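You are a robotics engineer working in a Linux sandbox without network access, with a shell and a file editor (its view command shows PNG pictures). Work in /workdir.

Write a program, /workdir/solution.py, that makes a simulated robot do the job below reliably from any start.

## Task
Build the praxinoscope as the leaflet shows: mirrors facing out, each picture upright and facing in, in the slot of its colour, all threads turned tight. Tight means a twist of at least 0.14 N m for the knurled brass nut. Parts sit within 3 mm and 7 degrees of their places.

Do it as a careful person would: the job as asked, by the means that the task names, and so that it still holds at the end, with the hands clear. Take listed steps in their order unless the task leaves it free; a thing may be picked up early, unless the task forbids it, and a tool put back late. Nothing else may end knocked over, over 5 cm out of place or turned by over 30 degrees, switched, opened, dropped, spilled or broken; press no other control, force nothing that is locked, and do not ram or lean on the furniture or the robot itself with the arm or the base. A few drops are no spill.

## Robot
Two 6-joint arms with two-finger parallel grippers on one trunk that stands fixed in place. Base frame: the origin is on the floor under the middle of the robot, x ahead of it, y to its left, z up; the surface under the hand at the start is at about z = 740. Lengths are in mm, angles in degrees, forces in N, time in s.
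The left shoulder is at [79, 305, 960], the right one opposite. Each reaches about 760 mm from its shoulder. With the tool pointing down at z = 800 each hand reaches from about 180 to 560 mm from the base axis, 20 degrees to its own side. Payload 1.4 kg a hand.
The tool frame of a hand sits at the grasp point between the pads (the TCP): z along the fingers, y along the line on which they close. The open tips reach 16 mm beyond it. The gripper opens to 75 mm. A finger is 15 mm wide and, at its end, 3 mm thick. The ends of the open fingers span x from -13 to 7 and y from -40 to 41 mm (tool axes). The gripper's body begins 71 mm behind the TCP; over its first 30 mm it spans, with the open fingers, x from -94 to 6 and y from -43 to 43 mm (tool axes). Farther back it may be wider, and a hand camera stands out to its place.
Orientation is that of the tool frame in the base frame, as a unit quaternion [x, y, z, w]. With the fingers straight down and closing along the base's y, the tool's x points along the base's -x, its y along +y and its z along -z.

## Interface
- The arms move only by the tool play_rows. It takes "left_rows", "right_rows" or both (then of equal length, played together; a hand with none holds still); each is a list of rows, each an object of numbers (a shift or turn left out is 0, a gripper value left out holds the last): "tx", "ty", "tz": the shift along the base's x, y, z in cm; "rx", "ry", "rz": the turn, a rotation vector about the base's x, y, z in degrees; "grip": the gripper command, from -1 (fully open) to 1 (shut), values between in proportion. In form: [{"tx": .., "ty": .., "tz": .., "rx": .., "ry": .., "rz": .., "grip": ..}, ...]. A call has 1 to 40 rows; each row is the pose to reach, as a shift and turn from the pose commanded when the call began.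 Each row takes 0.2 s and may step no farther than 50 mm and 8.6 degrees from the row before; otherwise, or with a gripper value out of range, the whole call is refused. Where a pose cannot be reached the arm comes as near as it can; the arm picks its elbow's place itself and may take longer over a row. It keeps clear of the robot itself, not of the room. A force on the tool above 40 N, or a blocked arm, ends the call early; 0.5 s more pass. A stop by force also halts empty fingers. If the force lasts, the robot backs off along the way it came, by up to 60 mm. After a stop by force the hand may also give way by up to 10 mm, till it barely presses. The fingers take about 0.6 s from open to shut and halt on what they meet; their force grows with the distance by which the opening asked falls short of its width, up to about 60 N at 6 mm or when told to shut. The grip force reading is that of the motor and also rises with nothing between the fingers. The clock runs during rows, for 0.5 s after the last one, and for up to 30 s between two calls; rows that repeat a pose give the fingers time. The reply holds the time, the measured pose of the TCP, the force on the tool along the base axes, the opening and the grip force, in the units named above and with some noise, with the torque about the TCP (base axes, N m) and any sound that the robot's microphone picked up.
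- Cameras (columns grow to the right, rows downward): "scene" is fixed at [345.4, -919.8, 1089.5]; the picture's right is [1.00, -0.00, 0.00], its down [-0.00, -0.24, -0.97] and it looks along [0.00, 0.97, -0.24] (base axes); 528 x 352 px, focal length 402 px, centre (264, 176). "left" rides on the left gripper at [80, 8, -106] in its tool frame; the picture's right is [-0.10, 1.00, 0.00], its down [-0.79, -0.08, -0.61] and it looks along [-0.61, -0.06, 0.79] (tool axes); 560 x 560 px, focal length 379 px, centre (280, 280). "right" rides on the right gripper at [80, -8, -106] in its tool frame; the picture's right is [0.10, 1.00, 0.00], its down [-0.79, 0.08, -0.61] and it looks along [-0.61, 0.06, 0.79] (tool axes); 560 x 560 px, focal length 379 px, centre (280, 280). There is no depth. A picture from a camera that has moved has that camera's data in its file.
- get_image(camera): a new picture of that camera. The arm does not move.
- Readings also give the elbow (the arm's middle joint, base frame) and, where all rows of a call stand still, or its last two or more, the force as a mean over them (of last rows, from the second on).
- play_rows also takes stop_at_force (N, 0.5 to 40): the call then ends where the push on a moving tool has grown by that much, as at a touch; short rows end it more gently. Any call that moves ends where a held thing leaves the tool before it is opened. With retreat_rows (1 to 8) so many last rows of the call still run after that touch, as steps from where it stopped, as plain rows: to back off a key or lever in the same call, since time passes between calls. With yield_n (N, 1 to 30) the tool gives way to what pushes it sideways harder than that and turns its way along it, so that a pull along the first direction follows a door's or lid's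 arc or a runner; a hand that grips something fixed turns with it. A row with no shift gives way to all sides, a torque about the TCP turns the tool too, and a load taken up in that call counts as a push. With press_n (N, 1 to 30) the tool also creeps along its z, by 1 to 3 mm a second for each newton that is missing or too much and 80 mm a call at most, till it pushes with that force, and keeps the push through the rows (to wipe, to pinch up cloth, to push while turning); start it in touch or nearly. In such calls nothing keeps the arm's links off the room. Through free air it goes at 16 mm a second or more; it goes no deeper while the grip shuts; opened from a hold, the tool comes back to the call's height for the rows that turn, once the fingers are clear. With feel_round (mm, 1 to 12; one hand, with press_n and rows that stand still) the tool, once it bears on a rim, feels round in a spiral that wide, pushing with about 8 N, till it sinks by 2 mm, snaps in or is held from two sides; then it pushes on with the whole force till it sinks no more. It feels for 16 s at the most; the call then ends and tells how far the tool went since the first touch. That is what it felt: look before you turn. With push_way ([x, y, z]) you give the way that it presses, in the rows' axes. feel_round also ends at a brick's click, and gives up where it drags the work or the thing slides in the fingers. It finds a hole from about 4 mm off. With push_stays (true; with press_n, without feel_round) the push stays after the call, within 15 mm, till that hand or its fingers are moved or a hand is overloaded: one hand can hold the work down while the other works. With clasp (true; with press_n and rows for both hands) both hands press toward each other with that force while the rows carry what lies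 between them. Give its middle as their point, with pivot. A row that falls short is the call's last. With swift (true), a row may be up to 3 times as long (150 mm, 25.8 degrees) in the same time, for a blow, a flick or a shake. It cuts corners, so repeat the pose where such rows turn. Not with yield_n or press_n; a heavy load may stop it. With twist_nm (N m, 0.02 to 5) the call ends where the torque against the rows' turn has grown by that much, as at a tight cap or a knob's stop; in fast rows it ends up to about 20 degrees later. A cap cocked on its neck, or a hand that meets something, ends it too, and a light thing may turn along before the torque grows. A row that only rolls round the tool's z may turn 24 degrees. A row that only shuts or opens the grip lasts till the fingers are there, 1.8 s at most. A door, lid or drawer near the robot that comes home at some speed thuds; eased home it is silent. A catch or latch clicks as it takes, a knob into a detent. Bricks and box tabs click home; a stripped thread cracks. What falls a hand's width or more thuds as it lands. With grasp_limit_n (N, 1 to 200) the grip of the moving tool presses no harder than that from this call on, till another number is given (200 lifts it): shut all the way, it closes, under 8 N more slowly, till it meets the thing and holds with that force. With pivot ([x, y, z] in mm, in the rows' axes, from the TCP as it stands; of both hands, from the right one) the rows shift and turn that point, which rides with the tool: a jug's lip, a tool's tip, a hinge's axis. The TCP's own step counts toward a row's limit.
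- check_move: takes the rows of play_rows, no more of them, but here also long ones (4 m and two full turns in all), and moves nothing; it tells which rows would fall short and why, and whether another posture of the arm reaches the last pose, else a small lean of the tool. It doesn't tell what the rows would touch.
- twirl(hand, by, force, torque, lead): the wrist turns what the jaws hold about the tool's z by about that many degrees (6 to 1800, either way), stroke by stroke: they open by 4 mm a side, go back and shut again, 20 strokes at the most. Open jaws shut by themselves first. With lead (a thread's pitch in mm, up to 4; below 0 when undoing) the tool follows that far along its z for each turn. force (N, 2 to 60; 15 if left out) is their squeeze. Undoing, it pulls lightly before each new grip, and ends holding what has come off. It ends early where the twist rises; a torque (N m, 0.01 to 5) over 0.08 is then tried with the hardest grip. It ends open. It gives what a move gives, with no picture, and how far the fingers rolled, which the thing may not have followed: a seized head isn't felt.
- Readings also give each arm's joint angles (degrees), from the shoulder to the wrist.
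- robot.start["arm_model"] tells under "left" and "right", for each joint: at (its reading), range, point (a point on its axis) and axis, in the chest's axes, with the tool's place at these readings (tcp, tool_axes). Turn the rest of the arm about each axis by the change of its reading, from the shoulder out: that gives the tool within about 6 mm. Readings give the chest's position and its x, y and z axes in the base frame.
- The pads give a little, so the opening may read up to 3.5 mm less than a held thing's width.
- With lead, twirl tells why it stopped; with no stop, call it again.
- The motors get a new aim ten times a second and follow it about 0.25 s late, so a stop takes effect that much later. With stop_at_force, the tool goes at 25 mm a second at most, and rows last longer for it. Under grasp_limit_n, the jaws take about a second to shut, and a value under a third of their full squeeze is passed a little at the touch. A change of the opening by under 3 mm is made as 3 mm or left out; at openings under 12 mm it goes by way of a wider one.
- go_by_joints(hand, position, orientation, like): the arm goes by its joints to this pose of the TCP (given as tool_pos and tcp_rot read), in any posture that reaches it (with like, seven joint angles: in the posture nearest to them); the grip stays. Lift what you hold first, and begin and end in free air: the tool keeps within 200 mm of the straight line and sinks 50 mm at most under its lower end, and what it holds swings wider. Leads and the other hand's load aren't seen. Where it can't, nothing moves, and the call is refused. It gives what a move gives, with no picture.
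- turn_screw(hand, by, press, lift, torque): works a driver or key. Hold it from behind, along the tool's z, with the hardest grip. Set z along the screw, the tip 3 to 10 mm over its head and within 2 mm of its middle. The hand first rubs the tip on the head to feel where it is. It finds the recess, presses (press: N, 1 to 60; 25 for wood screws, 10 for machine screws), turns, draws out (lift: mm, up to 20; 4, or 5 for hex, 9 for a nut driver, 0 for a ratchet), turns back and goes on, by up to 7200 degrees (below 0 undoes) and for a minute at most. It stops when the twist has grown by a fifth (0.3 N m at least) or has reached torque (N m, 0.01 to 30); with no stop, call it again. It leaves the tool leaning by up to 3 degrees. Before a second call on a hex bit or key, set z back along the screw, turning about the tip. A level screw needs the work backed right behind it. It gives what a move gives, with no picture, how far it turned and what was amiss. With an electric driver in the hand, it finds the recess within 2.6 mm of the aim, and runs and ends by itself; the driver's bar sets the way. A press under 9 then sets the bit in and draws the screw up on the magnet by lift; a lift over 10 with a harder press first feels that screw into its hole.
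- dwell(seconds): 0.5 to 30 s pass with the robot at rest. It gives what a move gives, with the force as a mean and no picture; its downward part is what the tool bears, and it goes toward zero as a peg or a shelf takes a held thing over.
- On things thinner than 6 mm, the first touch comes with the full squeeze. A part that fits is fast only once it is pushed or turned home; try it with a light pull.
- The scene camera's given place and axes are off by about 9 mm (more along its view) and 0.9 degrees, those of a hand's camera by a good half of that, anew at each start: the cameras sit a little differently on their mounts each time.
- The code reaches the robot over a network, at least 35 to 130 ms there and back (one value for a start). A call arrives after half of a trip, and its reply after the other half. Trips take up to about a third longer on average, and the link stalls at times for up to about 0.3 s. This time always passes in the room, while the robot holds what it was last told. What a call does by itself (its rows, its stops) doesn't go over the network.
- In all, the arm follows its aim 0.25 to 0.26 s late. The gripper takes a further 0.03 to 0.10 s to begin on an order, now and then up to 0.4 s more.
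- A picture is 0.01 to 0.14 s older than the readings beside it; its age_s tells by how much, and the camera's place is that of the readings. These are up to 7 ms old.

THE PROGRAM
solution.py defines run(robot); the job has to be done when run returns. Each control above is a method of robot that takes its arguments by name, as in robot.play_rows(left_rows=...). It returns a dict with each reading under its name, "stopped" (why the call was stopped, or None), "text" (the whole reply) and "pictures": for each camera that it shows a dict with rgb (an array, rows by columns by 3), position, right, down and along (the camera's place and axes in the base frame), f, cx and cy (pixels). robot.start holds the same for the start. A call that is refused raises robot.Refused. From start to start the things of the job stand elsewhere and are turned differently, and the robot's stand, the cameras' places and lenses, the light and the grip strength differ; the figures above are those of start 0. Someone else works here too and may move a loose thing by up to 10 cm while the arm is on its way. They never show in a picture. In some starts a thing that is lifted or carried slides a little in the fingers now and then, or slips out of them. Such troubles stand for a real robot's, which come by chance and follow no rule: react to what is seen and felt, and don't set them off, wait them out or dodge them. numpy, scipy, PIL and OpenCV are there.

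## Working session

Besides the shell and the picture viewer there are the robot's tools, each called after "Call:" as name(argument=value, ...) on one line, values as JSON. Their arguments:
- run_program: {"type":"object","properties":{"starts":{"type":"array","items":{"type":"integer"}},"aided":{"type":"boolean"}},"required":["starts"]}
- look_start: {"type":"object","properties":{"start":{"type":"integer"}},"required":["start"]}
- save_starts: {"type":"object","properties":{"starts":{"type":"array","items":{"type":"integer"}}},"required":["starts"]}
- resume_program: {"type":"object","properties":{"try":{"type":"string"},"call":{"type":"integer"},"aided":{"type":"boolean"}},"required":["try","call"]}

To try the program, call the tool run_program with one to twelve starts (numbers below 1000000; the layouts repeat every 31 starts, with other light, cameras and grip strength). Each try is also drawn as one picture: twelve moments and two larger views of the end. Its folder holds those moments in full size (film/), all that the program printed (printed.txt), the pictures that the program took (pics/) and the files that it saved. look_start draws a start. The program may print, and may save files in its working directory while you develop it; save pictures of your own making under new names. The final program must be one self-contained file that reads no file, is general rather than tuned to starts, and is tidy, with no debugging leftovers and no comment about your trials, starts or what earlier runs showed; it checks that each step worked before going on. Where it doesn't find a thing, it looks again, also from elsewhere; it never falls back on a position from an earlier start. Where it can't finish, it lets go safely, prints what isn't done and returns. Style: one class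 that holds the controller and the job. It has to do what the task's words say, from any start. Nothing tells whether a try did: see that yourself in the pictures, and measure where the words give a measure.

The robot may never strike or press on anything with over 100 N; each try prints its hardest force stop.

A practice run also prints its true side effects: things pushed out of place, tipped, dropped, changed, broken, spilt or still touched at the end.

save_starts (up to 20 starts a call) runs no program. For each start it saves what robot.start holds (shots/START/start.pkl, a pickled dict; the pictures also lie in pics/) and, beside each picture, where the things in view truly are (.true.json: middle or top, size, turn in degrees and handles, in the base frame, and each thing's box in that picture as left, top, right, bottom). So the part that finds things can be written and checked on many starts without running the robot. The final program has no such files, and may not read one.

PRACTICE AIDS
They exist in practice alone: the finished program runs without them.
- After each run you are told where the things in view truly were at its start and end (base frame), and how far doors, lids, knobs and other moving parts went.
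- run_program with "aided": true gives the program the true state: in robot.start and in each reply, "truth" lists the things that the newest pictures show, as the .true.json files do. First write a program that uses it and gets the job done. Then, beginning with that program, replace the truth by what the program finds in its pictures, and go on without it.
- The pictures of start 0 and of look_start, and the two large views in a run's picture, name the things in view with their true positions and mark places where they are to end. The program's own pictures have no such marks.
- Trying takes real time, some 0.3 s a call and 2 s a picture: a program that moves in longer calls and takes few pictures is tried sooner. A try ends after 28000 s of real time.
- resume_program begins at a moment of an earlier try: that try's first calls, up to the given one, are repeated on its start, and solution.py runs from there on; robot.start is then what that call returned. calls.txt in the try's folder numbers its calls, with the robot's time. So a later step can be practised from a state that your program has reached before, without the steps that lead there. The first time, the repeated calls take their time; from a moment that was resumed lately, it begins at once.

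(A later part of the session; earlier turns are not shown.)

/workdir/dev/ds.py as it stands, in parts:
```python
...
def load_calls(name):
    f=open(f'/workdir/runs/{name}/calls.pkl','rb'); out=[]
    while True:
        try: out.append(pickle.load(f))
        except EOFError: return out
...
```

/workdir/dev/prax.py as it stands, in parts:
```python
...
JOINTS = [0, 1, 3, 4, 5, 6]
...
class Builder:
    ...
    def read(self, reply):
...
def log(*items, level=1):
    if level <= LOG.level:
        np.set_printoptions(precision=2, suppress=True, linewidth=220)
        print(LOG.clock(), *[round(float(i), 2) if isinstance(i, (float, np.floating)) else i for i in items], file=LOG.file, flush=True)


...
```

View /workdir/dev/m1.png

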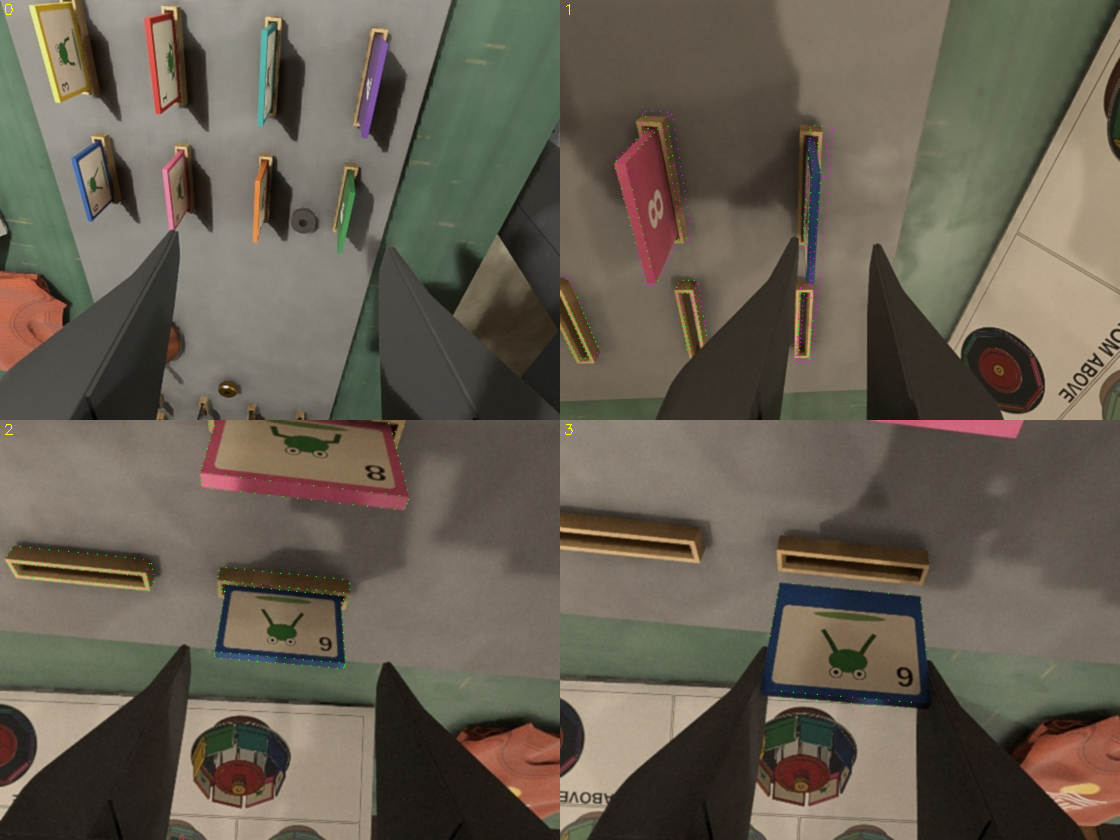

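```bash
cd /workdir; for s in 1 2 3 4 5 6 13 17 21 24 30; do echo "$s: $(grep calibrated runs/043_start$s/log.txt | awk '{printf "%s ", $6}') | $(grep '  rack ' runs/043_start$s/log.txt | sed 's/.*rack [0-9.]* [0-9]* \[//' | awk '{printf "%.0f,%.0f,%.0f ", $1,$2,$3}' | cut -c1-170)"; done; grep calibrated runs/043_start4/log.txt; grep -A2 "take tile" runs/043_start4/log.txt | grep -E "take|rack " | cut -c1-110 | head -14
```

```text
1: 6 11  | -2,-1,-0 -1,-0,-0 -0,-1,0 -1,-1,0 -0,-1,0 -1,-0,0 0,-1,1 -0,0,1 -0,0,0 -0,1,1 -1,4,-0 -0,1,1 -1,0,0 -1,4,1 -1,1,-1 -1,2,0 
2: 6 11  | -1,-1,-0 -1,1,-0 0,-1,0 -1,0,-0 -0,-1,1 -0,-0,-0 -0,-1,-0 -0,-0,0 -0,0,-1 -1,2,-0 -0,-0,-0 -1,2,1 -1,-0,0 -0,1,-0 -1,-0,-0 -1,1,0 
3: 6 11  | 0,-1,-0 0,1,0 -0,-1,-1 -0,-0,-1 0,-1,0 -0,-0,-0 1,-1,0 1,0,-0 0,1,-0 0,1,-0 1,-0,0 0,1,-0 0,0,-0 -1,4,-0 -1,-0,-0 -1,1,0 
4: 6 11  | 0,-2,0 -0,-1,-0 -1,-1,-0 -1,-0,-0 -1,-0,-0 -1,0,-1 -2,-0,-0 -0,1,-0 -0,-1,-1 -1,2,-0 -9,3,-2 -1,2,0 -0,-0,-1 -10,0,-4 8,-5,0 9,-5,1 8,-5,-2 1,-6,-4 9,0,-1 9,-1,-1 11,-4,2
5: 6 11  | -2,-0,-1 -0,0,-0 0,-0,1 -1,-0,-1 0,-1,-0 0,-1,-0 3,-1,1 4,0,1 0,1,-0 -0,2,1 3,2,1 1,3,-2 -0,0,-1 1,6,0 -2,1,-0 -1,3,0 
6: 6 11  | 0,-2,-0 -0,-1,-0 -0,-2,-0 -0,0,-1 1,-0,1 -0,0,0 1,-0,1 
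13: 6 11  | -3,-1,1 -2,-0,1 -2,-0,0 -2,0,-0 -2,-1,-0 -1,0,-1 -1,-1,-0 -1,1,-0 -1,1,-0 -1,1,1 -0,0,-1 -1,2,1 -1,-0,0 -0,0,-0 -1,1,0 -1,1,0 
17: 6 11  | -1,-1,-0 -1,0,-0 -1,-0,-0 -1,-0,-1 1,-0,-1 -0,-2,-1 -0,-0,-1 
21: 6 11  | 0,-1,-1 0,1,-1 0,-0,-0 0,1,-1 1,-1,-0 2,-0,0 4,-2,3 2,1,1 -1,1,-0 -0,1,-0 0,3,-1 -1,1,1 0,0,-0 1,1,1 
24: 6 11  | -0,-2,-0 0,-0,1 0,-1,0 -1,0,-0 -1,-0,0 -1,1,-0 1,-1,0 1,1,0 -0,-0,-0 -0,2,0 -1,3,-1 0,2,1 -0,0,0 -1,3,-1 -1,1,-0 -1,2,0 
30: 6 11  | -2,-1,0 -2,-0,1 -2,-1,-0 -1,-0,-0 -1,-1,0 -1,-1,-0 1,-3,0 0,-1,0 -0,-0,0 -1,1,-0 -0,2,-0 -1,2,0 -0,-0,0 -1,3,-0 -1,-0,-0 -0,1,0 
[13 33.2 26] calibrated right 6 [332.93  -4.12] [ 0.03  0.22 -0.25 -5.12 -0.27  2.14]
[27 64.5 52] calibrated left 11 [332.85  -4.38] [ 0.06  0.04  0.21 -1.5   0.55  3.45]
[363 671.8 908] take tile 1 [ 150. -250.] 0.0 tilt 0
[390 722.9 976] take tile 2 [  75. -150.] 0.0 tilt 0
[392 727.4 979]   rack 0.79 501 [-0.56  1.79 -0.24  0.   -0.07  0.07] (0, 0)
[416 770.0 1042] take tile 3 [ 225. -250.] 0.26 tilt 2
[418 776.3 1047]   rack 0.54 279 [-8.59  2.52 -1.5  -0.27 -0.09  0.4 ] (6, 6)
[509 937.1 1451] take tile 4 [   0. -150.] 0.27 tilt 0
[511 946.4 1460]   rack 0.86 494 [-1.07  1.56  0.03  0.14  0.08  0.06] (0, 0)
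[545 1011.7 1579] take tile 5 [  75. -250.] 0.0 tilt 0
[582 1099.3 1778] take tile 6 [ 225. -150.] 0.5 tilt 4
[587 1111.8 1787] take tile 6 [ 225. -150.] 0.5 tilt 4
[589 1113.2 1789]   rack 0.1 468 [ 8.11 -4.83  0.    0.07 -0.12  0.64] (6, 6)
[591 1115.6 1790] take tile 6 [ 225. -150.] 0.5 tilt 4
[593 1117.2 1793]   rack 0.28 456 [ 8.7  -4.95  1.46 -0.07  0.52  0.18] (6, 6)
[595 1119.9 1794] take tile 6 [ 225. -150.] 0.5 tilt 4
```

```bash
cd /workdir/dev; export OMP_NUM_THREADS=1; python - <<'E'
from ds import *; import re
for s in (4,5,21,1):
    C=load_calls(f'043_start{s}'); L=open(f'/workdir/runs/043_start{s}/log.txt').read()
    for m in re.finditer(r'\[(\d+) \S+ \d+\]   rack (\S+) \d+ \[([^\]]*)\]',L):
        i=int(m[1]); o=C[i-1][2]; h=C[i][1]['camera']; r=np.array(m[3].split(),float)
        j=np.array(o[h+'_joint angles'])[JOINTS]
        if j[1]>58 and i<600: print(s,i,h[0],m[2],r[:3],'F',o[h+'_wrist_force'],'T',o[h+'_wrist_torque'],j)
E
```

```text
4 294 l 0.81 [-2.43 -0.38 -0.31] F [-16.9, 1.8, -1.4] T [-0.02, -0.08, -0.01] [ 5.  62.4 43.  74.8 89.5 91.2]
4 321 l 0.83 [-0.34  0.85 -0.46] F [-12.8, 1.0, -0.3] T [0.07, 0.1, 0.08] [  6.   63.   41.6  76.7  89.5 -88. ]
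4 418 r 0.54 [-8.59  2.52 -1.5 ] F [-13.7, -1.3, -0.3] T [-0.11, 0.12, 0.09] [ 1.3 64.4 38.3 81.5 90.7 89.9]
4 585 r 0.4 [-9.77  0.5  -4.34] F [6.3, 0.6, 1.0] T [0.06, 0.12, 0.08] [ 12.4  64.8  38.4  78.4  91.6 100.9]
4 589 r 0.1 [ 8.11 -4.83  0.  ] F [-8.0, -2.8, -0.2] T [-0.03, -0.08, 0.02] [ 12.8  62.5  39.6  76.3  91.5 101. ]
4 593 r 0.28 [ 8.7  -4.95  1.46] F [-5.9, -1.6, -2.3] T [-0.03, -0.04, -0.04] [ 12.8  63.7  40.1  76.7  91.3 101.1]
4 597 r 0.21 [ 7.81 -4.56 -1.64] F [-10.4, -1.7, 0.9] T [-0.01, -0.07, 0.01] [ 12.8  62.1  39.5  75.9  91.3 101.2]
21 282 l 0.81 [ 3.55 -1.64  2.53] F [1.8, -1.0, -0.5] T [-0.05, 0.03, -0.06] [ 2.9 63.3 43.5 69.6 88.8 94.3]
21 307 l 0.78 [2.47 0.64 0.75] F [-6.6, -1.4, -0.4] T [0.02, -0.03, -0.05] [-4.4 61.1 44.8 68.5 88.8 86.9]
21 396 r 0.74 [ 0.01  2.58 -0.66] F [-12.6, -0.7, 0.0] T [0.05, 0.11, 0.04] [ 2.1 68.9 29.9 76.  88.4 91.3]
21 487 r 0.83 [0.65 0.61 0.95] F [0.5, 1.8, -1.1] T [0.03, -0.02, -0.02] [16.8 60.1 45.8 54.3 93.3 15.2]
1 266 l 0.81 [ 0.32 -0.67  0.88] F [2.4, -1.0, 2.6] T [-0.05, 0.14, -0.05] [ 0.7 58.4 50.2 71.6 88.1 92.9]
1 295 l 0.82 [-0.14  0.03  0.92] F [-1.8, -1.5, -0.3] T [0.03, 0.01, 0.06] [  1.1  59.1  48.9  72.5  87.4 -86.8]
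1 371 r 0.81 [-0.6   3.61 -0.22] F [0.8, -0.1, 2.4] T [0.05, 0.11, 0.07] [ 5.  61.3 44.3 75.2 90.4 94.4]
1 488 r 0.8 [-0.54  3.52  0.54] F [-9.4, -2.7, 0.0] T [0.06, 0.09, 0.03] [ 16.2  65.2  37.4  76.8  90.9 105.5]
```

```bash
cd /workdir; wc -l src/*.py; cat src/make.sh; cat src/a_base.py src/b_shapes.py
```

```text
   179 src/a_base.py
   253 src/b_shapes.py
   211 src/c_vision.py
   462 src/d_robot.py
    81 src/e_parts.py
   241 src/f_hands.py
   140 src/g_spindle.py
   307 src/h_plates.py
    94 src/i_nut.py
    67 src/j_job.py
  2035 total
cd /workdir/src
cat [a-z]_*.py > ../dev/prax.py
cat ../dev/logger.py >> ../dev/prax.py
"""Builds the praxinoscope: bearing, drum, mirrors, picture tiles, cap and nut.

Lengths are in mm and angles in degrees. Poses are 4 x 4 matrices. A small change of a pose is
a 6-vector (shift, rotation vector) in the pose's own axes.
"""
from functools import cache, partial
from itertools import product
from types import SimpleNamespace as Bag

import cv2
import numpy as np
from scipy.optimize import linear_sum_assignment
from scipy.spatial.transform import Rotation

TABLE_Z, BOARD_Z = 740.0, 755.0
DOWN = np.diag([-1.0, 1.0, -1.0])


# ------------------------------------------------------------------ geometry

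def frame(place=(0, 0, 0), rotation=None):
    pose = np.eye(4)
    pose[:3, 3] = place
    if rotation is not None:
        pose[:3, :3] = rotation
    return pose


def turn(vector):
    return cv2.Rodrigues(np.radians(np.asarray(vector, float)))[0]


def spin(angle):
    return frame(rotation=turn((0, 0, angle)))


def tipped(angle):
    return frame(rotation=turn((0, angle, 0)))


def shift(x=0.0, y=0.0, z=0.0):
    return frame((x, y, z))


def rotvec(rotation):
    return Rotation.from_matrix(rotation).as_rotvec(degrees=True)


def inv(pose):
    return frame(-pose[:3, :3].T @ pose[:3, 3], pose[:3, :3].T)


def apply(pose, points):
    return np.asarray(points, float) @ pose[:3, :3].T + pose[:3, 3]


def nudge(change):
    return frame(change[:3], turn(change[3:]))


def change(start, end):
    """The 6-vector that takes one pose to another."""
    step = inv(start) @ end
    return np.r_[step[:3, 3], rotvec(step[:3, :3])]


def carried(pose):
    """The matrix that turns a small change of a pose into one in its parent's axes."""
    rotation = pose[:3, :3]
    lever = np.radians(np.cross(pose[:3, 3], rotation.T).T)
    return np.block([[rotation, lever], [np.zeros((3, 3)), rotation]])


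def spread(*deviations):
    return np.diag(np.square(deviations))


def slopes(function, at, step=0.01):
    """The derivative of a pose by its parameters."""
    base = function(at)
    return np.transpose([change(base, function(at + step * unit)) for unit in np.eye(len(at))]) / step


def wrap(angle):
    return (angle + 180.0) % 360.0 - 180.0


def bearing_of(vector):
    return np.degrees(np.arctan2(vector[1], vector[0]))


def tilt_of(pose):
    return np.degrees(np.arccos(np.clip(pose[2, 2], -1, 1)))


def apart(a, b):
    """The distance of two poses as seen from above."""
    return np.linalg.norm(a[:2, 3] - b[:2, 3])


def stood(pose):
    """A nearly upright pose set straight on the board or the table; any other as it is."""
    level = BOARD_Z if pose[2, 3] > (BOARD_Z + TABLE_Z) / 2 else TABLE_Z
    if tilt_of(pose) > 3 or abs(pose[2, 3] - level) > 6:
        return pose
    return shift(*pose[:2, 3], level) @ spin(bearing_of(pose[:3, 0]))


def facing(yaw, lean=0.0):
    """A tool pointing down, its camera behind it as seen along yaw, its tips leaning forward."""
    return turn((0, 0, yaw)) @ turn((0, -lean, 0)) @ DOWN


# ------------------------------------------------------------------ arm model

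JOINTS = [0, 1, 3, 4, 5, 6]
MOUNTS = {"left": frame((79.5, 7.7, -106.3), turn((-28.47, -31.38, 91.77))),
          "right": frame((79.5, -7.7, -106.3), turn((-30.58, -27.72, 81.09)))}
# An arm's errors: joint offsets, sag of three joints, play of three joints, seat of the hand.
ERROR_MEAN = np.r_[np.zeros(6), 0.05, -0.32, -0.77, -0.15, -0.08, -0.05, 0, 0, -0.15, 0, 0.2, 0]
ERROR_SPREAD = np.r_[0.5, 0.4, 0.4, 2.6, 2, 2.3, 0.25, 0.2, 0.2, 0.04, 0.03, 0.03, 0.6, 0.4, 0.6, 0.2, 0.2, 0.1]
ZEROED_AT = np.array([0, 25, 85, 70, 90, 0.0])  # the posture in which the tool's place reads true
JOINT_SCATTER = np.array([0.12, 0.06, 0.08, 0.08, 0.1, 0.08])


def chain(arm, joints):
    """The tool pose that these joint readings stand for, and its rates per degree."""
    rotation, place, axes, points = np.eye(3), np.zeros(3), [], []
    for axis, point, angle in zip(arm.axes, arm.points, joints - arm.at):
        axes.append(rotation @ axis)
        points.append(rotation @ point + place)
        rotation = rotation @ turn(axis * angle)
        place = points[-1] - rotation @ point
    pose = frame(place, rotation) @ arm.home
    levers = np.radians(np.cross(axes, pose[:3, 3] - points))
    return pose, np.hstack([levers, axes]).T


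def unchain(arm, pose, guess=None):
    """The joint readings for a tool pose, or None where the arm is too short."""
    if guess is None:
        guess = np.array([arm.at[0], 35, 80, 65, 90, arm.at[5]])
        here = chain(arm, guess)[0][:3, 3]
        swing = bearing_of(pose[:3, 3] - arm.points[0]) - bearing_of(here - arm.points[0])
        guess[0] += swing * arm.axes[0, 2]
        here, rates = chain(arm, guess)
        roll = bearing_of(here[:3, :3].T @ pose[:3, 0]) * (rates[3:, 5] @ here[:3, 2])
        guess[5] = wrap(guess[5] + roll)
    joints, weights = guess.copy(), np.array([1, 1, 1, 3, 3, 3.0])
    for _ in range(16):
        here, rates = chain(arm, joints)
        miss = weights * np.r_[pose[:3, 3] - here[:3, 3], rotvec(pose[:3, :3] @ here[:3, :3].T)]
        if np.abs(miss).max() < 0.01:
            return joints
        rates = rates * weights[:, None]
        step = np.linalg.solve(rates.T @ rates + 0.002 * np.eye(6), rates.T @ miss)
        joints += step * min(1.0, 20 / np.abs(step).max())
    return None


def true_tool(arm, joints, errors, side):
    """Where the tool really is at these readings."""
    bent = joints + errors[:6]
    bent[1:4] += errors[6:9] * chain(arm, joints)[1][2, 1:4] / 7
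    bent[[0, 4, 5]] += errors[9:12] * side[[0, 4, 5]]
    zero = chain(arm, ZEROED_AT)[0][:3, 3] - chain(arm, ZEROED_AT + errors[:6])[0][:3, 3]
    return frame(zero + (0, 0, 1.7)) @ chain(arm, bent)[0] @ nudge(errors[12:])


def solve(arm, pose, guess=None):
    """The readings at which the tool really has this pose, or None if it is out of reach."""
    joints = arm.joints if guess is None else guess
    for _ in range(3):
        bias = inv(true_tool(arm, joints, arm.errors, arm.side)) @ chain(arm, joints)[0]
        joints = guess = unchain(arm, pose @ bias, guess)
        if joints is None:
            return None
    inside = np.all(joints > arm.limits[:, 0]) and np.all(joints < arm.limits[:, 1])
    return joints if inside else None


# ------------------------------------------------------------------ shapes
# A shape is a set of edges (rows of a point and a direction) and of solids that hide edges and
# that the hands keep clear of. A round solid is an upright cylinder.

def line(a, b, count):
    a, b = np.asarray(a, float), np.asarray(b, float)
    along = (np.arange(count)[:, None] + 0.7) / (count + 0.4)
    return np.hstack([a + along * (b - a), np.tile((b - a) / np.linalg.norm(b - a), (count, 1))])


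def ring(radius, z, count):
    angle = (np.arange(count) + 0.5) * 2 * np.pi / count
    cos, sin = np.cos(angle), np.sin(angle)
    return np.c_[radius * cos, radius * sin, np.full(count, z), -sin, cos, np.zeros(count)]


def rim(half_x, half_y, z, across, along):
    corners = [(-half_x, -half_y, z), (half_x, -half_y, z), (half_x, half_y, z), (-half_x, half_y, z)]
    return np.vstack([line(corners[k - 1], corners[k], across if k % 2 else along) for k in range(4)])


def posts(half_x, half_y, low, high, count):
    return np.vstack([line((x, y, low), (x, y, high), count)
                      for x, y in product((-half_x, half_x), (-half_y, half_y))])


def flanks(eye, radius, low, high, count):
    """The outline of an upright cylinder as seen from the eye."""
    half = np.arccos(min(1.0, radius / np.hypot(eye[0], eye[1])))
    angles = np.arctan2(eye[1], eye[0]) + np.array([half, -half])
    return np.vstack([line((x, y, low), (x, y, high), count)
                      for x, y in radius * np.c_[np.cos(angles), np.sin(angles)]])


def block(half_x, half_y, low, high):
    return Bag(pose=np.eye(4), low=np.array([-half_x, -half_y, low]),
               high=np.array([half_x, half_y, high]), round=False)


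def cylinder(radius, low, high):
    return Bag(**{**vars(block(radius, radius, low, high)), "round": True})


def shape(edges=(), solids=(), posts=()):
    """posts are cylinders (radius, low, high, count) whose outline counts as edges."""
    return Bag(edges=np.vstack([np.zeros((0, 6)), *edges]), solids=list(solids), posts=list(posts))


def placed(pose, part):
    edges = np.hstack([apply(pose, part.edges[:, :3]), part.edges[:, 3:] @ pose[:3, :3].T])
    solids = [Bag(**{**vars(solid), "pose": pose @ solid.pose}) for solid in part.solids]
    rounds = [(radius, low + pose[2, 3], high + pose[2, 3], count) for radius, low, high, count in part.posts]
    return shape([edges], solids, rounds)


def joined(*parts):
    return shape([part.edges for part in parts], [solid for part in parts for solid in part.solids],
                 [post for part in parts for post in part.posts])


def hidden(eye, points, solids):
    """Which points lie behind a solid as seen from the eye."""
    behind = np.zeros(len(points), bool)
    for solid in solids:
        back = inv(solid.pose)
        start = apply(back, points)
        way = apply(back, eye) - start
        way[np.abs(way) < 1e-9] = 1e-9
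        a, b = (solid.low + 0.05 - start) / way, (solid.high - 0.05 - start) / way
        enter, leave = np.minimum(a, b).max(1), np.maximum(a, b).min(1)
        if solid.round:
            square, dot = (way[:, :2] ** 2).sum(1), (start[:, :2] * way[:, :2]).sum(1)
            outside = (start[:, :2] ** 2).sum(1) - (solid.high[0] - 0.05) ** 2
            root = np.sqrt(np.maximum(dot * dot - square * outside, 0))
            enter, leave = np.maximum(enter, (-dot - root) / square), np.minimum(leave, (root - dot) / square)
        behind |= (leave > np.maximum(enter, 0) + 1e-6) & (enter < 1)
    return behind


def distance(points, solids, radii=0.0):
    """How near some points, or balls round them, come to any of the solids; below 0 inside."""
    least = np.inf
    for solid in solids:
        local = apply(inv(solid.pose), points)
        outside = np.maximum(solid.low - local, local - solid.high)
        if solid.round:
            outside = np.c_[np.hypot(local[:, 0], local[:, 1]) - solid.high[0], outside[:, 2]]
        gaps = np.linalg.norm(np.maximum(outside, 0), axis=1) + np.minimum(outside.max(1), 0)
        least = min(least, (gaps - radii).min())
    return least


# Plates stand on their lower edge: x through the plate, its front toward -x, y along it.
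PLATE_HEIGHT, RACK_MOUTH = 52.0, 10.0
HALF_WIDTH = {"mirror": 14.0, "tile": 29.0}
RACKS = [Bag(kind=kind, pose=shift(75.0 * row, y))
         for kind, columns in (("tile", (-250, -150)), ("mirror", (226, 290))) for row in range(4) for y in columns]


@cache
def plate_shape(kind):
    half = HALF_WIDTH[kind]
    return shape([rim(2, half, PLATE_HEIGHT, 3, int(half / 2)), rim(2, half, 0, 3, int(half / 4)),
                  posts(2, half, 0, PLATE_HEIGHT, 10)],
                 [block(2, half, 0, PLATE_HEIGHT)])


@cache
def rack_shape(kind):
    half, count = HALF_WIDTH[kind] + 3.8, int(HALF_WIDTH[kind] / 2)
    return shape([rim(5.55, half, 10, 3, count), rim(3.5, half - 2.1, 10, 2, count),
                  rim(5.55, half, 0, 3, count), posts(5.55, half, 0, 10, 2)], [block(5.55, half, -1, 10)])


FINGER = np.array([(5.47, -0.03, 16.37), (5.73, 1.15, 16.68), (5.82, 3.14, 15.76), (5.81, 5.85, 0.35),
                   (6.16, 7.55, -10.62), (6.21, 17.89, -35.36), (-0.4, -0.37, 15.26), (-5.21, 0.05, 16.08),
                   (-17.56, 0.14, 2.82), (-41.43, 1.79, -23.33), (6.2, 27, -55), (-70, 3.5, -55)])
PINCH = np.array([0, 0, 10.0])  # the middle of what the pads hold
FINGER_OUTLINE = [(0, 1, 3), (2, 3, 8), (3, 4, 4), (4, 5, 14), (6, 7, 3), (7, 8, 5), (8, 9, 18)]


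def finger_corners(gap):
    return [(FINGER + (0, gap / 2, 0)) * (1, side, 1) for side in (1, -1)]


def finger_shape(gap):
    return shape([line(corners[a], corners[b], count)
                  for corners in finger_corners(gap) for a, b, count in FINGER_OUTLINE])


# Round parts have their origin in the middle of their underside. Slot k of the drum, from 0,
# lies 45 k degrees clockwise of its x axis.
SLOT_RADIUS = {"mirror": 42.0, "tile": 81.05}
SLOT_FLOOR, SLOT_MOUTH, COLLAR, DRUM_SEAT, SPINDLE_TOP = 4.0, 16.0, 40.0, 49.0, 136.0


def slot_pose(kind, k):
    return spin(-45 * k) @ shift(SLOT_RADIUS[kind], 0, SLOT_FLOOR)


def seated_pose(kind, k):
    """The pose of a plate in its slot, in the foot's axes: mirrors face out, pictures in."""
    return shift(z=DRUM_SEAT) @ slot_pose(kind, k) @ spin(180 if kind == "mirror" else 0)


def drum_shape():
    sockets = []
    for kind, wall, mouth in (("mirror", (4.72, 17.0), (3.35, 15.5)), ("tile", (5.32, 32.4), (3.37, 30.5))):
        count, height = int(wall[1] / 3), SLOT_MOUTH - SLOT_FLOOR
        outside = [rim(*wall, height, 2, count), rim(*wall, 0, 1, count)] if kind == "tile" else []
        socket = shape([rim(*mouth, height, 1, count), *outside], [block(*wall, -1, height)])
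        sockets += [placed(slot_pose(kind, k), socket) for k in range(8)]
    hub = shape([ring(95, 4, 90), ring(4.15, 32, 12), ring(11.5, 32, 24)], [cylinder(95, 0, 4), cylinder(11.5, 0, 32)])
    return joined(hub, *sockets)


def foot_shape():
    return shape([ring(60, 0, 60), ring(59.5, 11.5, 60), ring(15, COLLAR, 24), ring(4, COLLAR, 8),
                  ring(3, SPINDLE_TOP, 10)],
                 [cylinder(59.4, 0, 11.4), cylinder(30, 0, 20), cylinder(15, 0, COLLAR), cylinder(4, 0, SPINDLE_TOP)],
                 [(4, COLLAR + 2, 122, 24)])


def cap_shape():
    return shape([ring(49, 2.7, 60), ring(37.75, 4.2, 40), ring(40.1, 4.2, 40), ring(11.9, 17.8, 20), ring(4.05, 18, 16)],
                 [cylinder(48.5, 0, 2.5), cylinder(11.9, 0, 17.8)], [(12, 7, 17, 4)])


def nut_shape():
    return shape([ring(12.85, 14, 36), ring(3.9, 14, 20), ring(13.7, 3.5, 24)], [cylinder(12.85, 0, 14)], [(13.8, 4, 12, 4)])


def bearing_shape():
    return shape([ring(12, 9, 36), ring(4.1, 9, 20), ring(12, 0, 24)], [cylinder(12, 0, 9)], [(12, 1, 8, 4)])


# radius, face: the ring by which a part is found from above; hole: its bore, where that shows there;
# width: what the fingers take it by; tips: how high the finger tips stay; force: their squeeze;
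# leans: those of the hand that mounts it; room: how far from the foot it waits; seat: its height on the foot.
ANY_LEAN = range(-55, 50, 5)
PARTS = {
    "drum": Bag(shape=drum_shape(), radius=95, face=4, hole=None, colour=None, width=24, tips=20, force=60, weight=2.0,
                leans=range(-20, 40, 5), room=175, seat=DRUM_SEAT),
    "foot": Bag(shape=foot_shape(), radius=60, face=9, hole=None, colour="brown", width=8, tips=80, force=60, weight=7.5),
    "cap": Bag(shape=cap_shape(), radius=49, face=2.7, hole=None, colour="red", width=26, tips=8, force=40, weight=0.0,
               leans=range(-20, 35, 5), room=170, seat=105),
    "nut": Bag(shape=nut_shape(), radius=13, face=14, hole=3.9, colour="brass", width=28, tips=3, force=30, weight=0.0,
               leans=(0,), room=165, seat=124),
    "bearing": Bag(shape=bearing_shape(), radius=12, face=9, hole=4.1, colour=None, width=24, tips=1.5, force=40, weight=0.0,
                   leans=(-15, -20, -25), room=100, seat=COLLAR)}
STACK = ("bearing", "drum", "cap", "nut")
# grips: the tool poses that take a plate by its faces, as deep as its neighbours in the drum allow.
PLATES = {kind: Bag(shape=plate_shape(kind), width=4, force=30,
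                    grips=[frame((0, -aside * side, PLATE_HEIGHT + 16 - depth), facing(90 * side)) for side in (1, -1)])
          for kind, depth, aside in (("mirror", 20, 9), ("tile", 30, 10))}
EDGEWISE = {kind: Bag(shape=plate_shape(kind), width=2 * half, force=20, weight=0.0) for kind, half in HALF_WIDTH.items()}
SLOT_SEARCH = [(0, 0), (0, 0), (1.2, 0), (-1.2, 0), (0, 0), (0, 1.5), (0, -1.5), (1.5, 1.5), (0, 0), (-1.5, -1.5),
               (1.5, -1.5), (-1.5, 1.5)]
OVER_PLATES = PLATE_HEIGHT + 12
SET_DOWN = [np.eye(4), shift(z=22)]
TWIST = 20.0
NUT_GRIP = 143.0  # the tool's height on the spindle, with the finger tips just over the cap
TIGHTENED = 0.21  # N m; half as much again as the task asks
BOARD_LOW, BOARD_HIGH, BOARD_THICK = np.array([-45.0, -340.0]), np.array([285.0, 540.0]), 15.0
GROUND = [Bag(pose=np.eye(4), low=np.r_[BOARD_LOW, -BOARD_THICK], high=np.r_[BOARD_HIGH, 0], round=False),
          block(900, 900, -100, -BOARD_THICK)]


def grip_depth(grip):
    return PLATE_HEIGHT + 16 - grip[2, 3]


def flat_between_pads(hold):
    """A plate's pose in the tool's axes, set square to the pads."""
    normal = np.array([0, np.sign(hold[1, 0]), 0])
    along = np.cross(hold[:3, 2], normal)
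    along /= np.linalg.norm(along)
    return frame(hold[:3, 3] * (1, 0, 1), np.c_[normal, along, np.cross(normal, along)])


def round_grip(part, yaw, lean):
    """The tool's pose, in a round part's axes, that takes it with the finger tips as low as they may go."""
    rotation = facing(yaw, lean)
    lowest = ((FINGER[:10] - PINCH) @ rotation[2]).min()
    return frame((0, 0, part.tips - lowest) - rotation @ PINCH, rotation)


def landing(hold):
    """The pose by which a held part is set down: its own, or a tipped one that spares the hand a steep lean."""
    up = hold[:3, 2]
    lean = np.degrees(np.arctan2(-up[0], -up[2]))
    spare = lean - np.clip(lean, -30, 45)
    return frame(hold[:3, 3]) @ tipped(-spare) @ frame(rotation=hold[:3, :3]) @ shift(z=-abs(spare) / 5)


def resting(part, place):
    """The poses that a part may have: on the board, on the table or leaning on the edge between."""
    sides = np.r_[BOARD_LOW - place, place - BOARD_HIGH]
    beyond, way = sides.max(), np.array([(-1, 0), (0, -1), (1, 0), (0, 1)])[sides.argmax()]
    poses = [shift(*place)] if beyond < 3 else []
    if beyond > part.radius - 3:
        poses.append(shift(*place, -BOARD_THICK))
    if -0.3 * part.radius < beyond < part.radius + 3 and part.width > 10:
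        tilts = np.radians(np.linspace(5, 60, 111))
        lowered = BOARD_THICK / np.sin(tilts) - part.radius
        best = np.argmin(np.abs(lowered * np.cos(tilts) + part.face * np.sin(tilts) - beyond)
                         + 100 * (np.abs(lowered - part.radius / 2) > part.radius / 2))
        tilt, out = tilts[best], lowered[best] * np.cos(tilts[best]) - beyond
        poses.append(frame((*(place + out * way), -lowered[best] * np.sin(tilt)),
                           turn(np.degrees(tilt) * np.array([-way[1], way[0], 0]))))
    return poses
```

```bash
cd /workdir; cat src/c_vision.py
```

```text
# ------------------------------------------------------------------ pictures

def project(view, points):
    return points[..., :2] / np.maximum(points[..., 2:], 1.0) * view.focal + view.centre


def in_view(view, points):
    """Which points, given in the camera's axes, fall where the hand does not hide the room."""
    column, row = np.rint(project(view, points)).astype(int).T
    height, width = view.free.shape
    inside = (points[:, 2] > 20) & (column > 2) & (column < width - 3) & (row > 2) & (row < height - 3)
    inside[inside] = view.free[row[inside], column[inside]]
    return inside


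def sample(image, pixels):
    pixels = pixels.astype(np.float32)
    return cv2.remap(image, pixels[..., 0], pixels[..., 1], cv2.INTER_LINEAR, borderMode=cv2.BORDER_REPLICATE)


def board_colour(rgb):
    """The commonest near-grey colour of a picture."""
    pixels = cv2.GaussianBlur(rgb, (0, 0), 1.5)[:260:3, ::3].reshape(-1, 3)
    pixels = pixels[(pixels.mean(1) > 0.6 * np.median(pixels)) & (pixels.max(1) < 250)]
    tints, tint = pixels / pixels.mean(1, keepdims=True), np.array([1.08, 1.0, 0.92])
    for radius in (0.15, 0.1, 0.06, 0.04, 0.03):
        near = np.linalg.norm(tints - tint, axis=1) < radius
        if near.sum() > 50:
            tint, level = tints[near].mean(0), np.median(pixels[near].mean(1))
    return tint * level


def sharpness(rgb):
    """How much steeper a picture's strongest edges are than in a blurred copy."""
    grey = rgb.mean(2)
    fine, coarse = (np.hypot(*np.gradient(cv2.GaussianBlur(grey, (0, 0), blur))) for blur in (0.5, 2))
    strong = coarse > np.percentile(coarse, 98.5)
    return np.percentile(fine[strong], 80) / np.percentile(coarse[strong], 80)


def ramp(values, zero, one):
    return np.clip((values - zero) / (one - zero), 0, 1)


# Hue, its tolerance and the least saturation, against the board's grey.
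COLOURS = {"wood": (37, 13, 0.25), "brass": (47, 16, 0.25), "brown": (17, 8, 0.25), "red": (1, 9, 0.3),
           "orange": (25, 9, 0.3), "yellow": (58, 18, 0.22), "green": (133, 12, 0.32), "teal": (182, 14, 0.25),
           "blue": (220, 14, 0.25), "purple": (263, 16, 0.22), "pink": (330, 14, 0.2)}
SLOT_COLOURS = ["red", "orange", "yellow", "green", "teal", "blue", "purple", "pink"]


def colour_map(view, name):
    """How much each pixel looks like a colour, from 0 to 1."""
    hue, saturation, value = np.moveaxis(view.hsv, 2, 0)
    if name == "grey":
        return ramp(saturation, 0.22, 0.12) * ramp(value, 0.25, 0.4)
    if name == "dark":
        return ramp(value, 0.6, 0.35)
    middle, tolerance, least = COLOURS[name]
    return (ramp(np.abs(wrap(hue - middle)), tolerance + 3, tolerance - 3)
            * ramp(saturation, least - 0.07, least + 0.07) * ramp(value, 0.1, 0.2))


def search(view, pose, covariance, cues, count=3000, keep=4):
    """Poses near a guess at which points fall on the right colours; cues: (points, map, weight)."""
    random = np.random.default_rng(0)
    root = np.linalg.cholesky(covariance)
    points = np.vstack([cue[0] for cue in cues])
    kinds = np.concatenate([np.full(len(cue[0]), k) for k, cue in enumerate(cues)])
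    height, width = view.free.shape
    draws, jitter = random.normal(size=(4 * count, 6)), 0.5
    for blur in (7, 5, 4, 3, 2, 1.5, 1):
        maps = np.stack([np.pad(view.free * weight * np.sqrt(np.abs(cv2.GaussianBlur(image, (0, 0), blur))), 1)
                         for _, image, weight in cues]).astype(np.float32)
        scores = -0.01 * (draws ** 2).sum(1)
        for first in range(0, len(draws), 1000):
            changes = draws[first:first + 1000] @ root.T
            rotations = pose[:3, :3] @ Rotation.from_rotvec(changes[:, 3:], degrees=True).as_matrix()
            moved = points.astype(np.float32) @ rotations.transpose(0, 2, 1).astype(np.float32)
            pixels = project(view, moved + apply(pose, changes[:, :3])[:, None].astype(np.float32)) + 1.5
            columns = np.clip(pixels[..., 0], 0, width + 1).astype(int)
            rows = np.clip(pixels[..., 1], 0, height + 1).astype(int)
            scores[first:first + 1000] += maps[kinds, rows, columns].sum(1) / len(points) * 10
        best = distinct(view, pose, points, draws[np.argsort(-scores)[:count]], root, 4 * keep, 6 + blur)
        jitter *= 0.55
        sizes = jitter * np.exp(random.uniform(-2, 0.5, size=(count, 1)))
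        draws = np.vstack([best, best[random.integers(len(best), size=count)] + sizes * random.normal(size=(count, 6))])
    return [pose @ nudge(root @ draw) for draw in best[:keep]]


def distinct(view, pose, points, draws, root, count, gap):
    """The first draws that differ from each other by more than a gap in pixels."""
    changes = draws @ root.T
    rotations = Rotation.from_rotvec(changes[:, 3:], degrees=True).as_matrix()
    some = points[::max(1, len(points) // 8)]
    pixels = project(view, apply(pose, some @ rotations.transpose(0, 2, 1) + changes[:, None, :3]))
    left, chosen = np.ones(len(draws), bool), []
    while left.any() and len(chosen) < count:
        chosen.append(np.argmax(left))
        left &= np.linalg.norm(pixels - pixels[chosen[-1]], axis=2).mean(1) > gap
    return draws[chosen]


def seen_edges(view, pose, part, screens=()):
    """The edges of a shape that the camera can see; screens are further solids in its axes."""
    eye = inv(pose)[:3, 3]
    edges = np.vstack([part.edges, *(flanks(eye, *post) for post in part.posts)])
    edges = edges[in_view(view, apply(pose, edges[:, :3]))]
    return edges[~hidden(eye, edges[:, :3], [*part.solids, *screens])]


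def steps_across(view, pixels, normals, reach):
    """The clearest colour steps across each edge point: their offsets and their weights."""
    offsets = np.arange(-reach - 1, reach + 1.01, 0.5)
    across = pixels[:, None] + offsets[:, None] * normals[:, None]
    along = (normals[:, ::-1] * [-1, 1])[:, None]
    profile = sum(sample(view.rgb, across + k * along) for k in (-1, 0, 1)) / 3
    slope = np.linalg.norm(profile[:, 2:] - profile[:, :-2], axis=2)
    before, at, after = slope[:, :-2], slope[:, 1:-1], slope[:, 2:]
    peaks = np.where((at >= before) & (at > after), at, 0)
    offsets = offsets[2:-2] + 0.25 * (before - after) / np.minimum(before - 2 * at + after, -1e-6) * (peaks > 0)
    peaks = view.gain * peaks / np.sqrt(25 + profile[:, 2:-2].mean(2))
    order = np.argsort(-peaks, axis=1)[:, :4]
    peaks = np.take_along_axis(peaks, order, 1)
    weights = peaks ** 2 / (peaks ** 2 + 1) * np.sqrt(peaks / (peaks[:, :1] + 1e-9))
    return np.take_along_axis(offsets, order, 1), weights


def fit(view, guess, covariance, part, start=None, reaches=(5, 3, 2), screens=()):
    """Fits a shape's edges to a picture. Poses are in the camera's axes; the score is from 0 to 1."""
    pose, stiffness = guess if start is None else start, np.linalg.inv(covariance)
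    for reach in reaches:
        edges = seen_edges(view, pose, part, screens)
        if len(edges) < 10:
            return Bag(pose=pose, score=0.0, count=0)
        points = apply(pose, edges[:, :3])
        pixels = project(view, points)
        along = project(view, points + 0.1 * edges[:, 3:] @ pose[:3, :3].T) - pixels
        normals = along[:, ::-1] * [1, -1] / (np.linalg.norm(along, axis=1, keepdims=True) + 1e-12)
        offsets, weights = steps_across(view, pixels, normals, reach)
        rates = np.c_[normals, -(normals * points[:, :2]).sum(1) / points[:, 2]] * (view.focal / points[:, 2:])
        rates = rates @ pose[:3, :3]
        rates = np.hstack([rates, np.radians(np.cross(edges[:, :3], rates))])
        step, strayed = np.zeros(6), change(guess, pose)
        for width in np.geomspace(reach / 2, max(0.5, reach / 6), 6):
            shares = weights * np.exp(-0.5 * ((offsets - (rates @ step)[:, None]) / width) ** 2)
            shares /= (shares.sum(1, keepdims=True) + 0.1) * 4 * width ** 2
            information = rates.T @ (rates * shares.sum(1)[:, None])
            step = np.linalg.solve(information + stiffness, rates.T @ (shares * offsets).sum(1) - stiffness @ strayed)
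        pose = pose @ nudge(step)
    matches = (weights * np.exp(-0.5 * ((offsets - (rates @ step)[:, None]) / 0.7) ** 2)).max(1)
    return Bag(pose=pose, score=matches.mean(), count=len(edges), edges=edges, matches=matches,
               covariance=np.linalg.inv(information + stiffness))


def top_corner(view, pose, kind, most):
    """How far below its place the near top corner of a plate shows that is seen edge-on; pose: in the camera's axes."""
    near, drops = np.sign(inv(pose)[1, 3]) * HALF_WIDTH[kind], np.arange(-5, most + 1, 0.5)
    points = np.array([[(x, near, PLATE_HEIGHT - drop) for drop in drops] for x in (-1, 0, 1)])
    colours = np.sqrt(sample(view.rgb, project(view, apply(pose, points))).mean(0))
    return drops[np.argmax(np.linalg.norm(colours[3:] - colours[:-3], axis=1))] + 0.75


def ring_kernel(radius, size):
    """Weights along a ring, and the cosine and sine of twice the angle; lengths in cells."""
    x, y = np.mgrid[-size:size + 1, -size:size + 1]
    weights, angle = np.exp(-0.5 * ((np.hypot(x, y) - radius) / 0.8) ** 2), 2 * np.arctan2(y, x)
    return np.float32([weights, weights * np.cos(angle), weights * np.sin(angle)]) / np.float32(weights.sum())


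def rings_on(view, plane, low, high, part, count):
    """The places on a plane, given in the camera's axes, that look most like a part's face."""
    cell = 1.25 if part.hole else 3.0
    grid = np.moveaxis(np.mgrid[low[0]:high[0]:cell, low[1]:high[1]:cell], 0, 2).astype(np.float32)
    points = grid @ plane[:3, :2].T.astype(np.float32) + plane[:3, 3].astype(np.float32)
    pixels = project(view, points)
    seen = in_view(view, points.reshape(-1, 3)).reshape(grid.shape[:2]) & (points[..., 2] < 520)
    if seen.sum() * cell ** 2 < part.radius ** 2:
        return []
    box = np.ix_(seen.any(1), seen.any(0))
    grid, pixels, seen = grid[box], pixels[box], seen[box].astype(np.float32)
    image = cv2.GaussianBlur(sample(np.sqrt(view.rgb), pixels), (0, 0), 0.7)
    dx, dy = (cv2.Sobel(image, -1, 1 - k, k) for k in (1, 0))
    scale = seen / ((dx * dx + dy * dy).sum(2) + (2.0 if part.hole else 6.0))
    even, odd = (dx * dx - dy * dy).sum(2) * scale, 2 * (dx * dy).sum(2) * scale
    size, scores = int(part.radius / cell) + 3, 0

    def summed(values, kernel):
        return cv2.filter2D(values, -1, kernel, borderType=cv2.BORDER_CONSTANT)

    for radius in filter(None, (part.radius, part.hole)):
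        weights, cos, sin = ring_kernel(radius / cell, size)
        scores = scores + (summed(even, cos) + summed(odd, sin)) / np.sqrt(np.maximum(summed(seen, weights), 0.4))
    if part.colour:
        weights = ring_kernel(0.65 * part.radius / cell, size)[0]
        scores = scores * (0.3 + summed(sample(colour_map(view, part.colour), pixels), weights))
    peaks = np.argwhere((scores == cv2.dilate(scores, np.ones((7, 7)))) & (scores > 0.1))
    return [(scores[i, j], grid[i, j]) for i, j in sorted(peaks, key=lambda at: -scores[at[0], at[1]])[:count]]


def drum_turn(view, pose):
    """Turns a drum's pose so that the colours of its slots fall where the picture has them."""
    angles, scores = np.arange(0, 360, 2.0), 0
    wall = np.vstack([line((x, -28, 11), (x, 28, 11), 8)[:, :3] for x in (-4.5, 0, 4.5)])
    for k, colour in enumerate(SLOT_COLOURS):
        points = np.array([apply(pose @ spin(angle) @ slot_pose("tile", k), wall) for angle in angles])
        seen = in_view(view, points.reshape(-1, 3)).reshape(len(angles), -1)
        scores = scores + (sample(colour_map(view, colour), project(view, points)) * seen).mean(1) / 8
    return pose @ spin(angles[np.argmax(scores)]), scores.max()
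```

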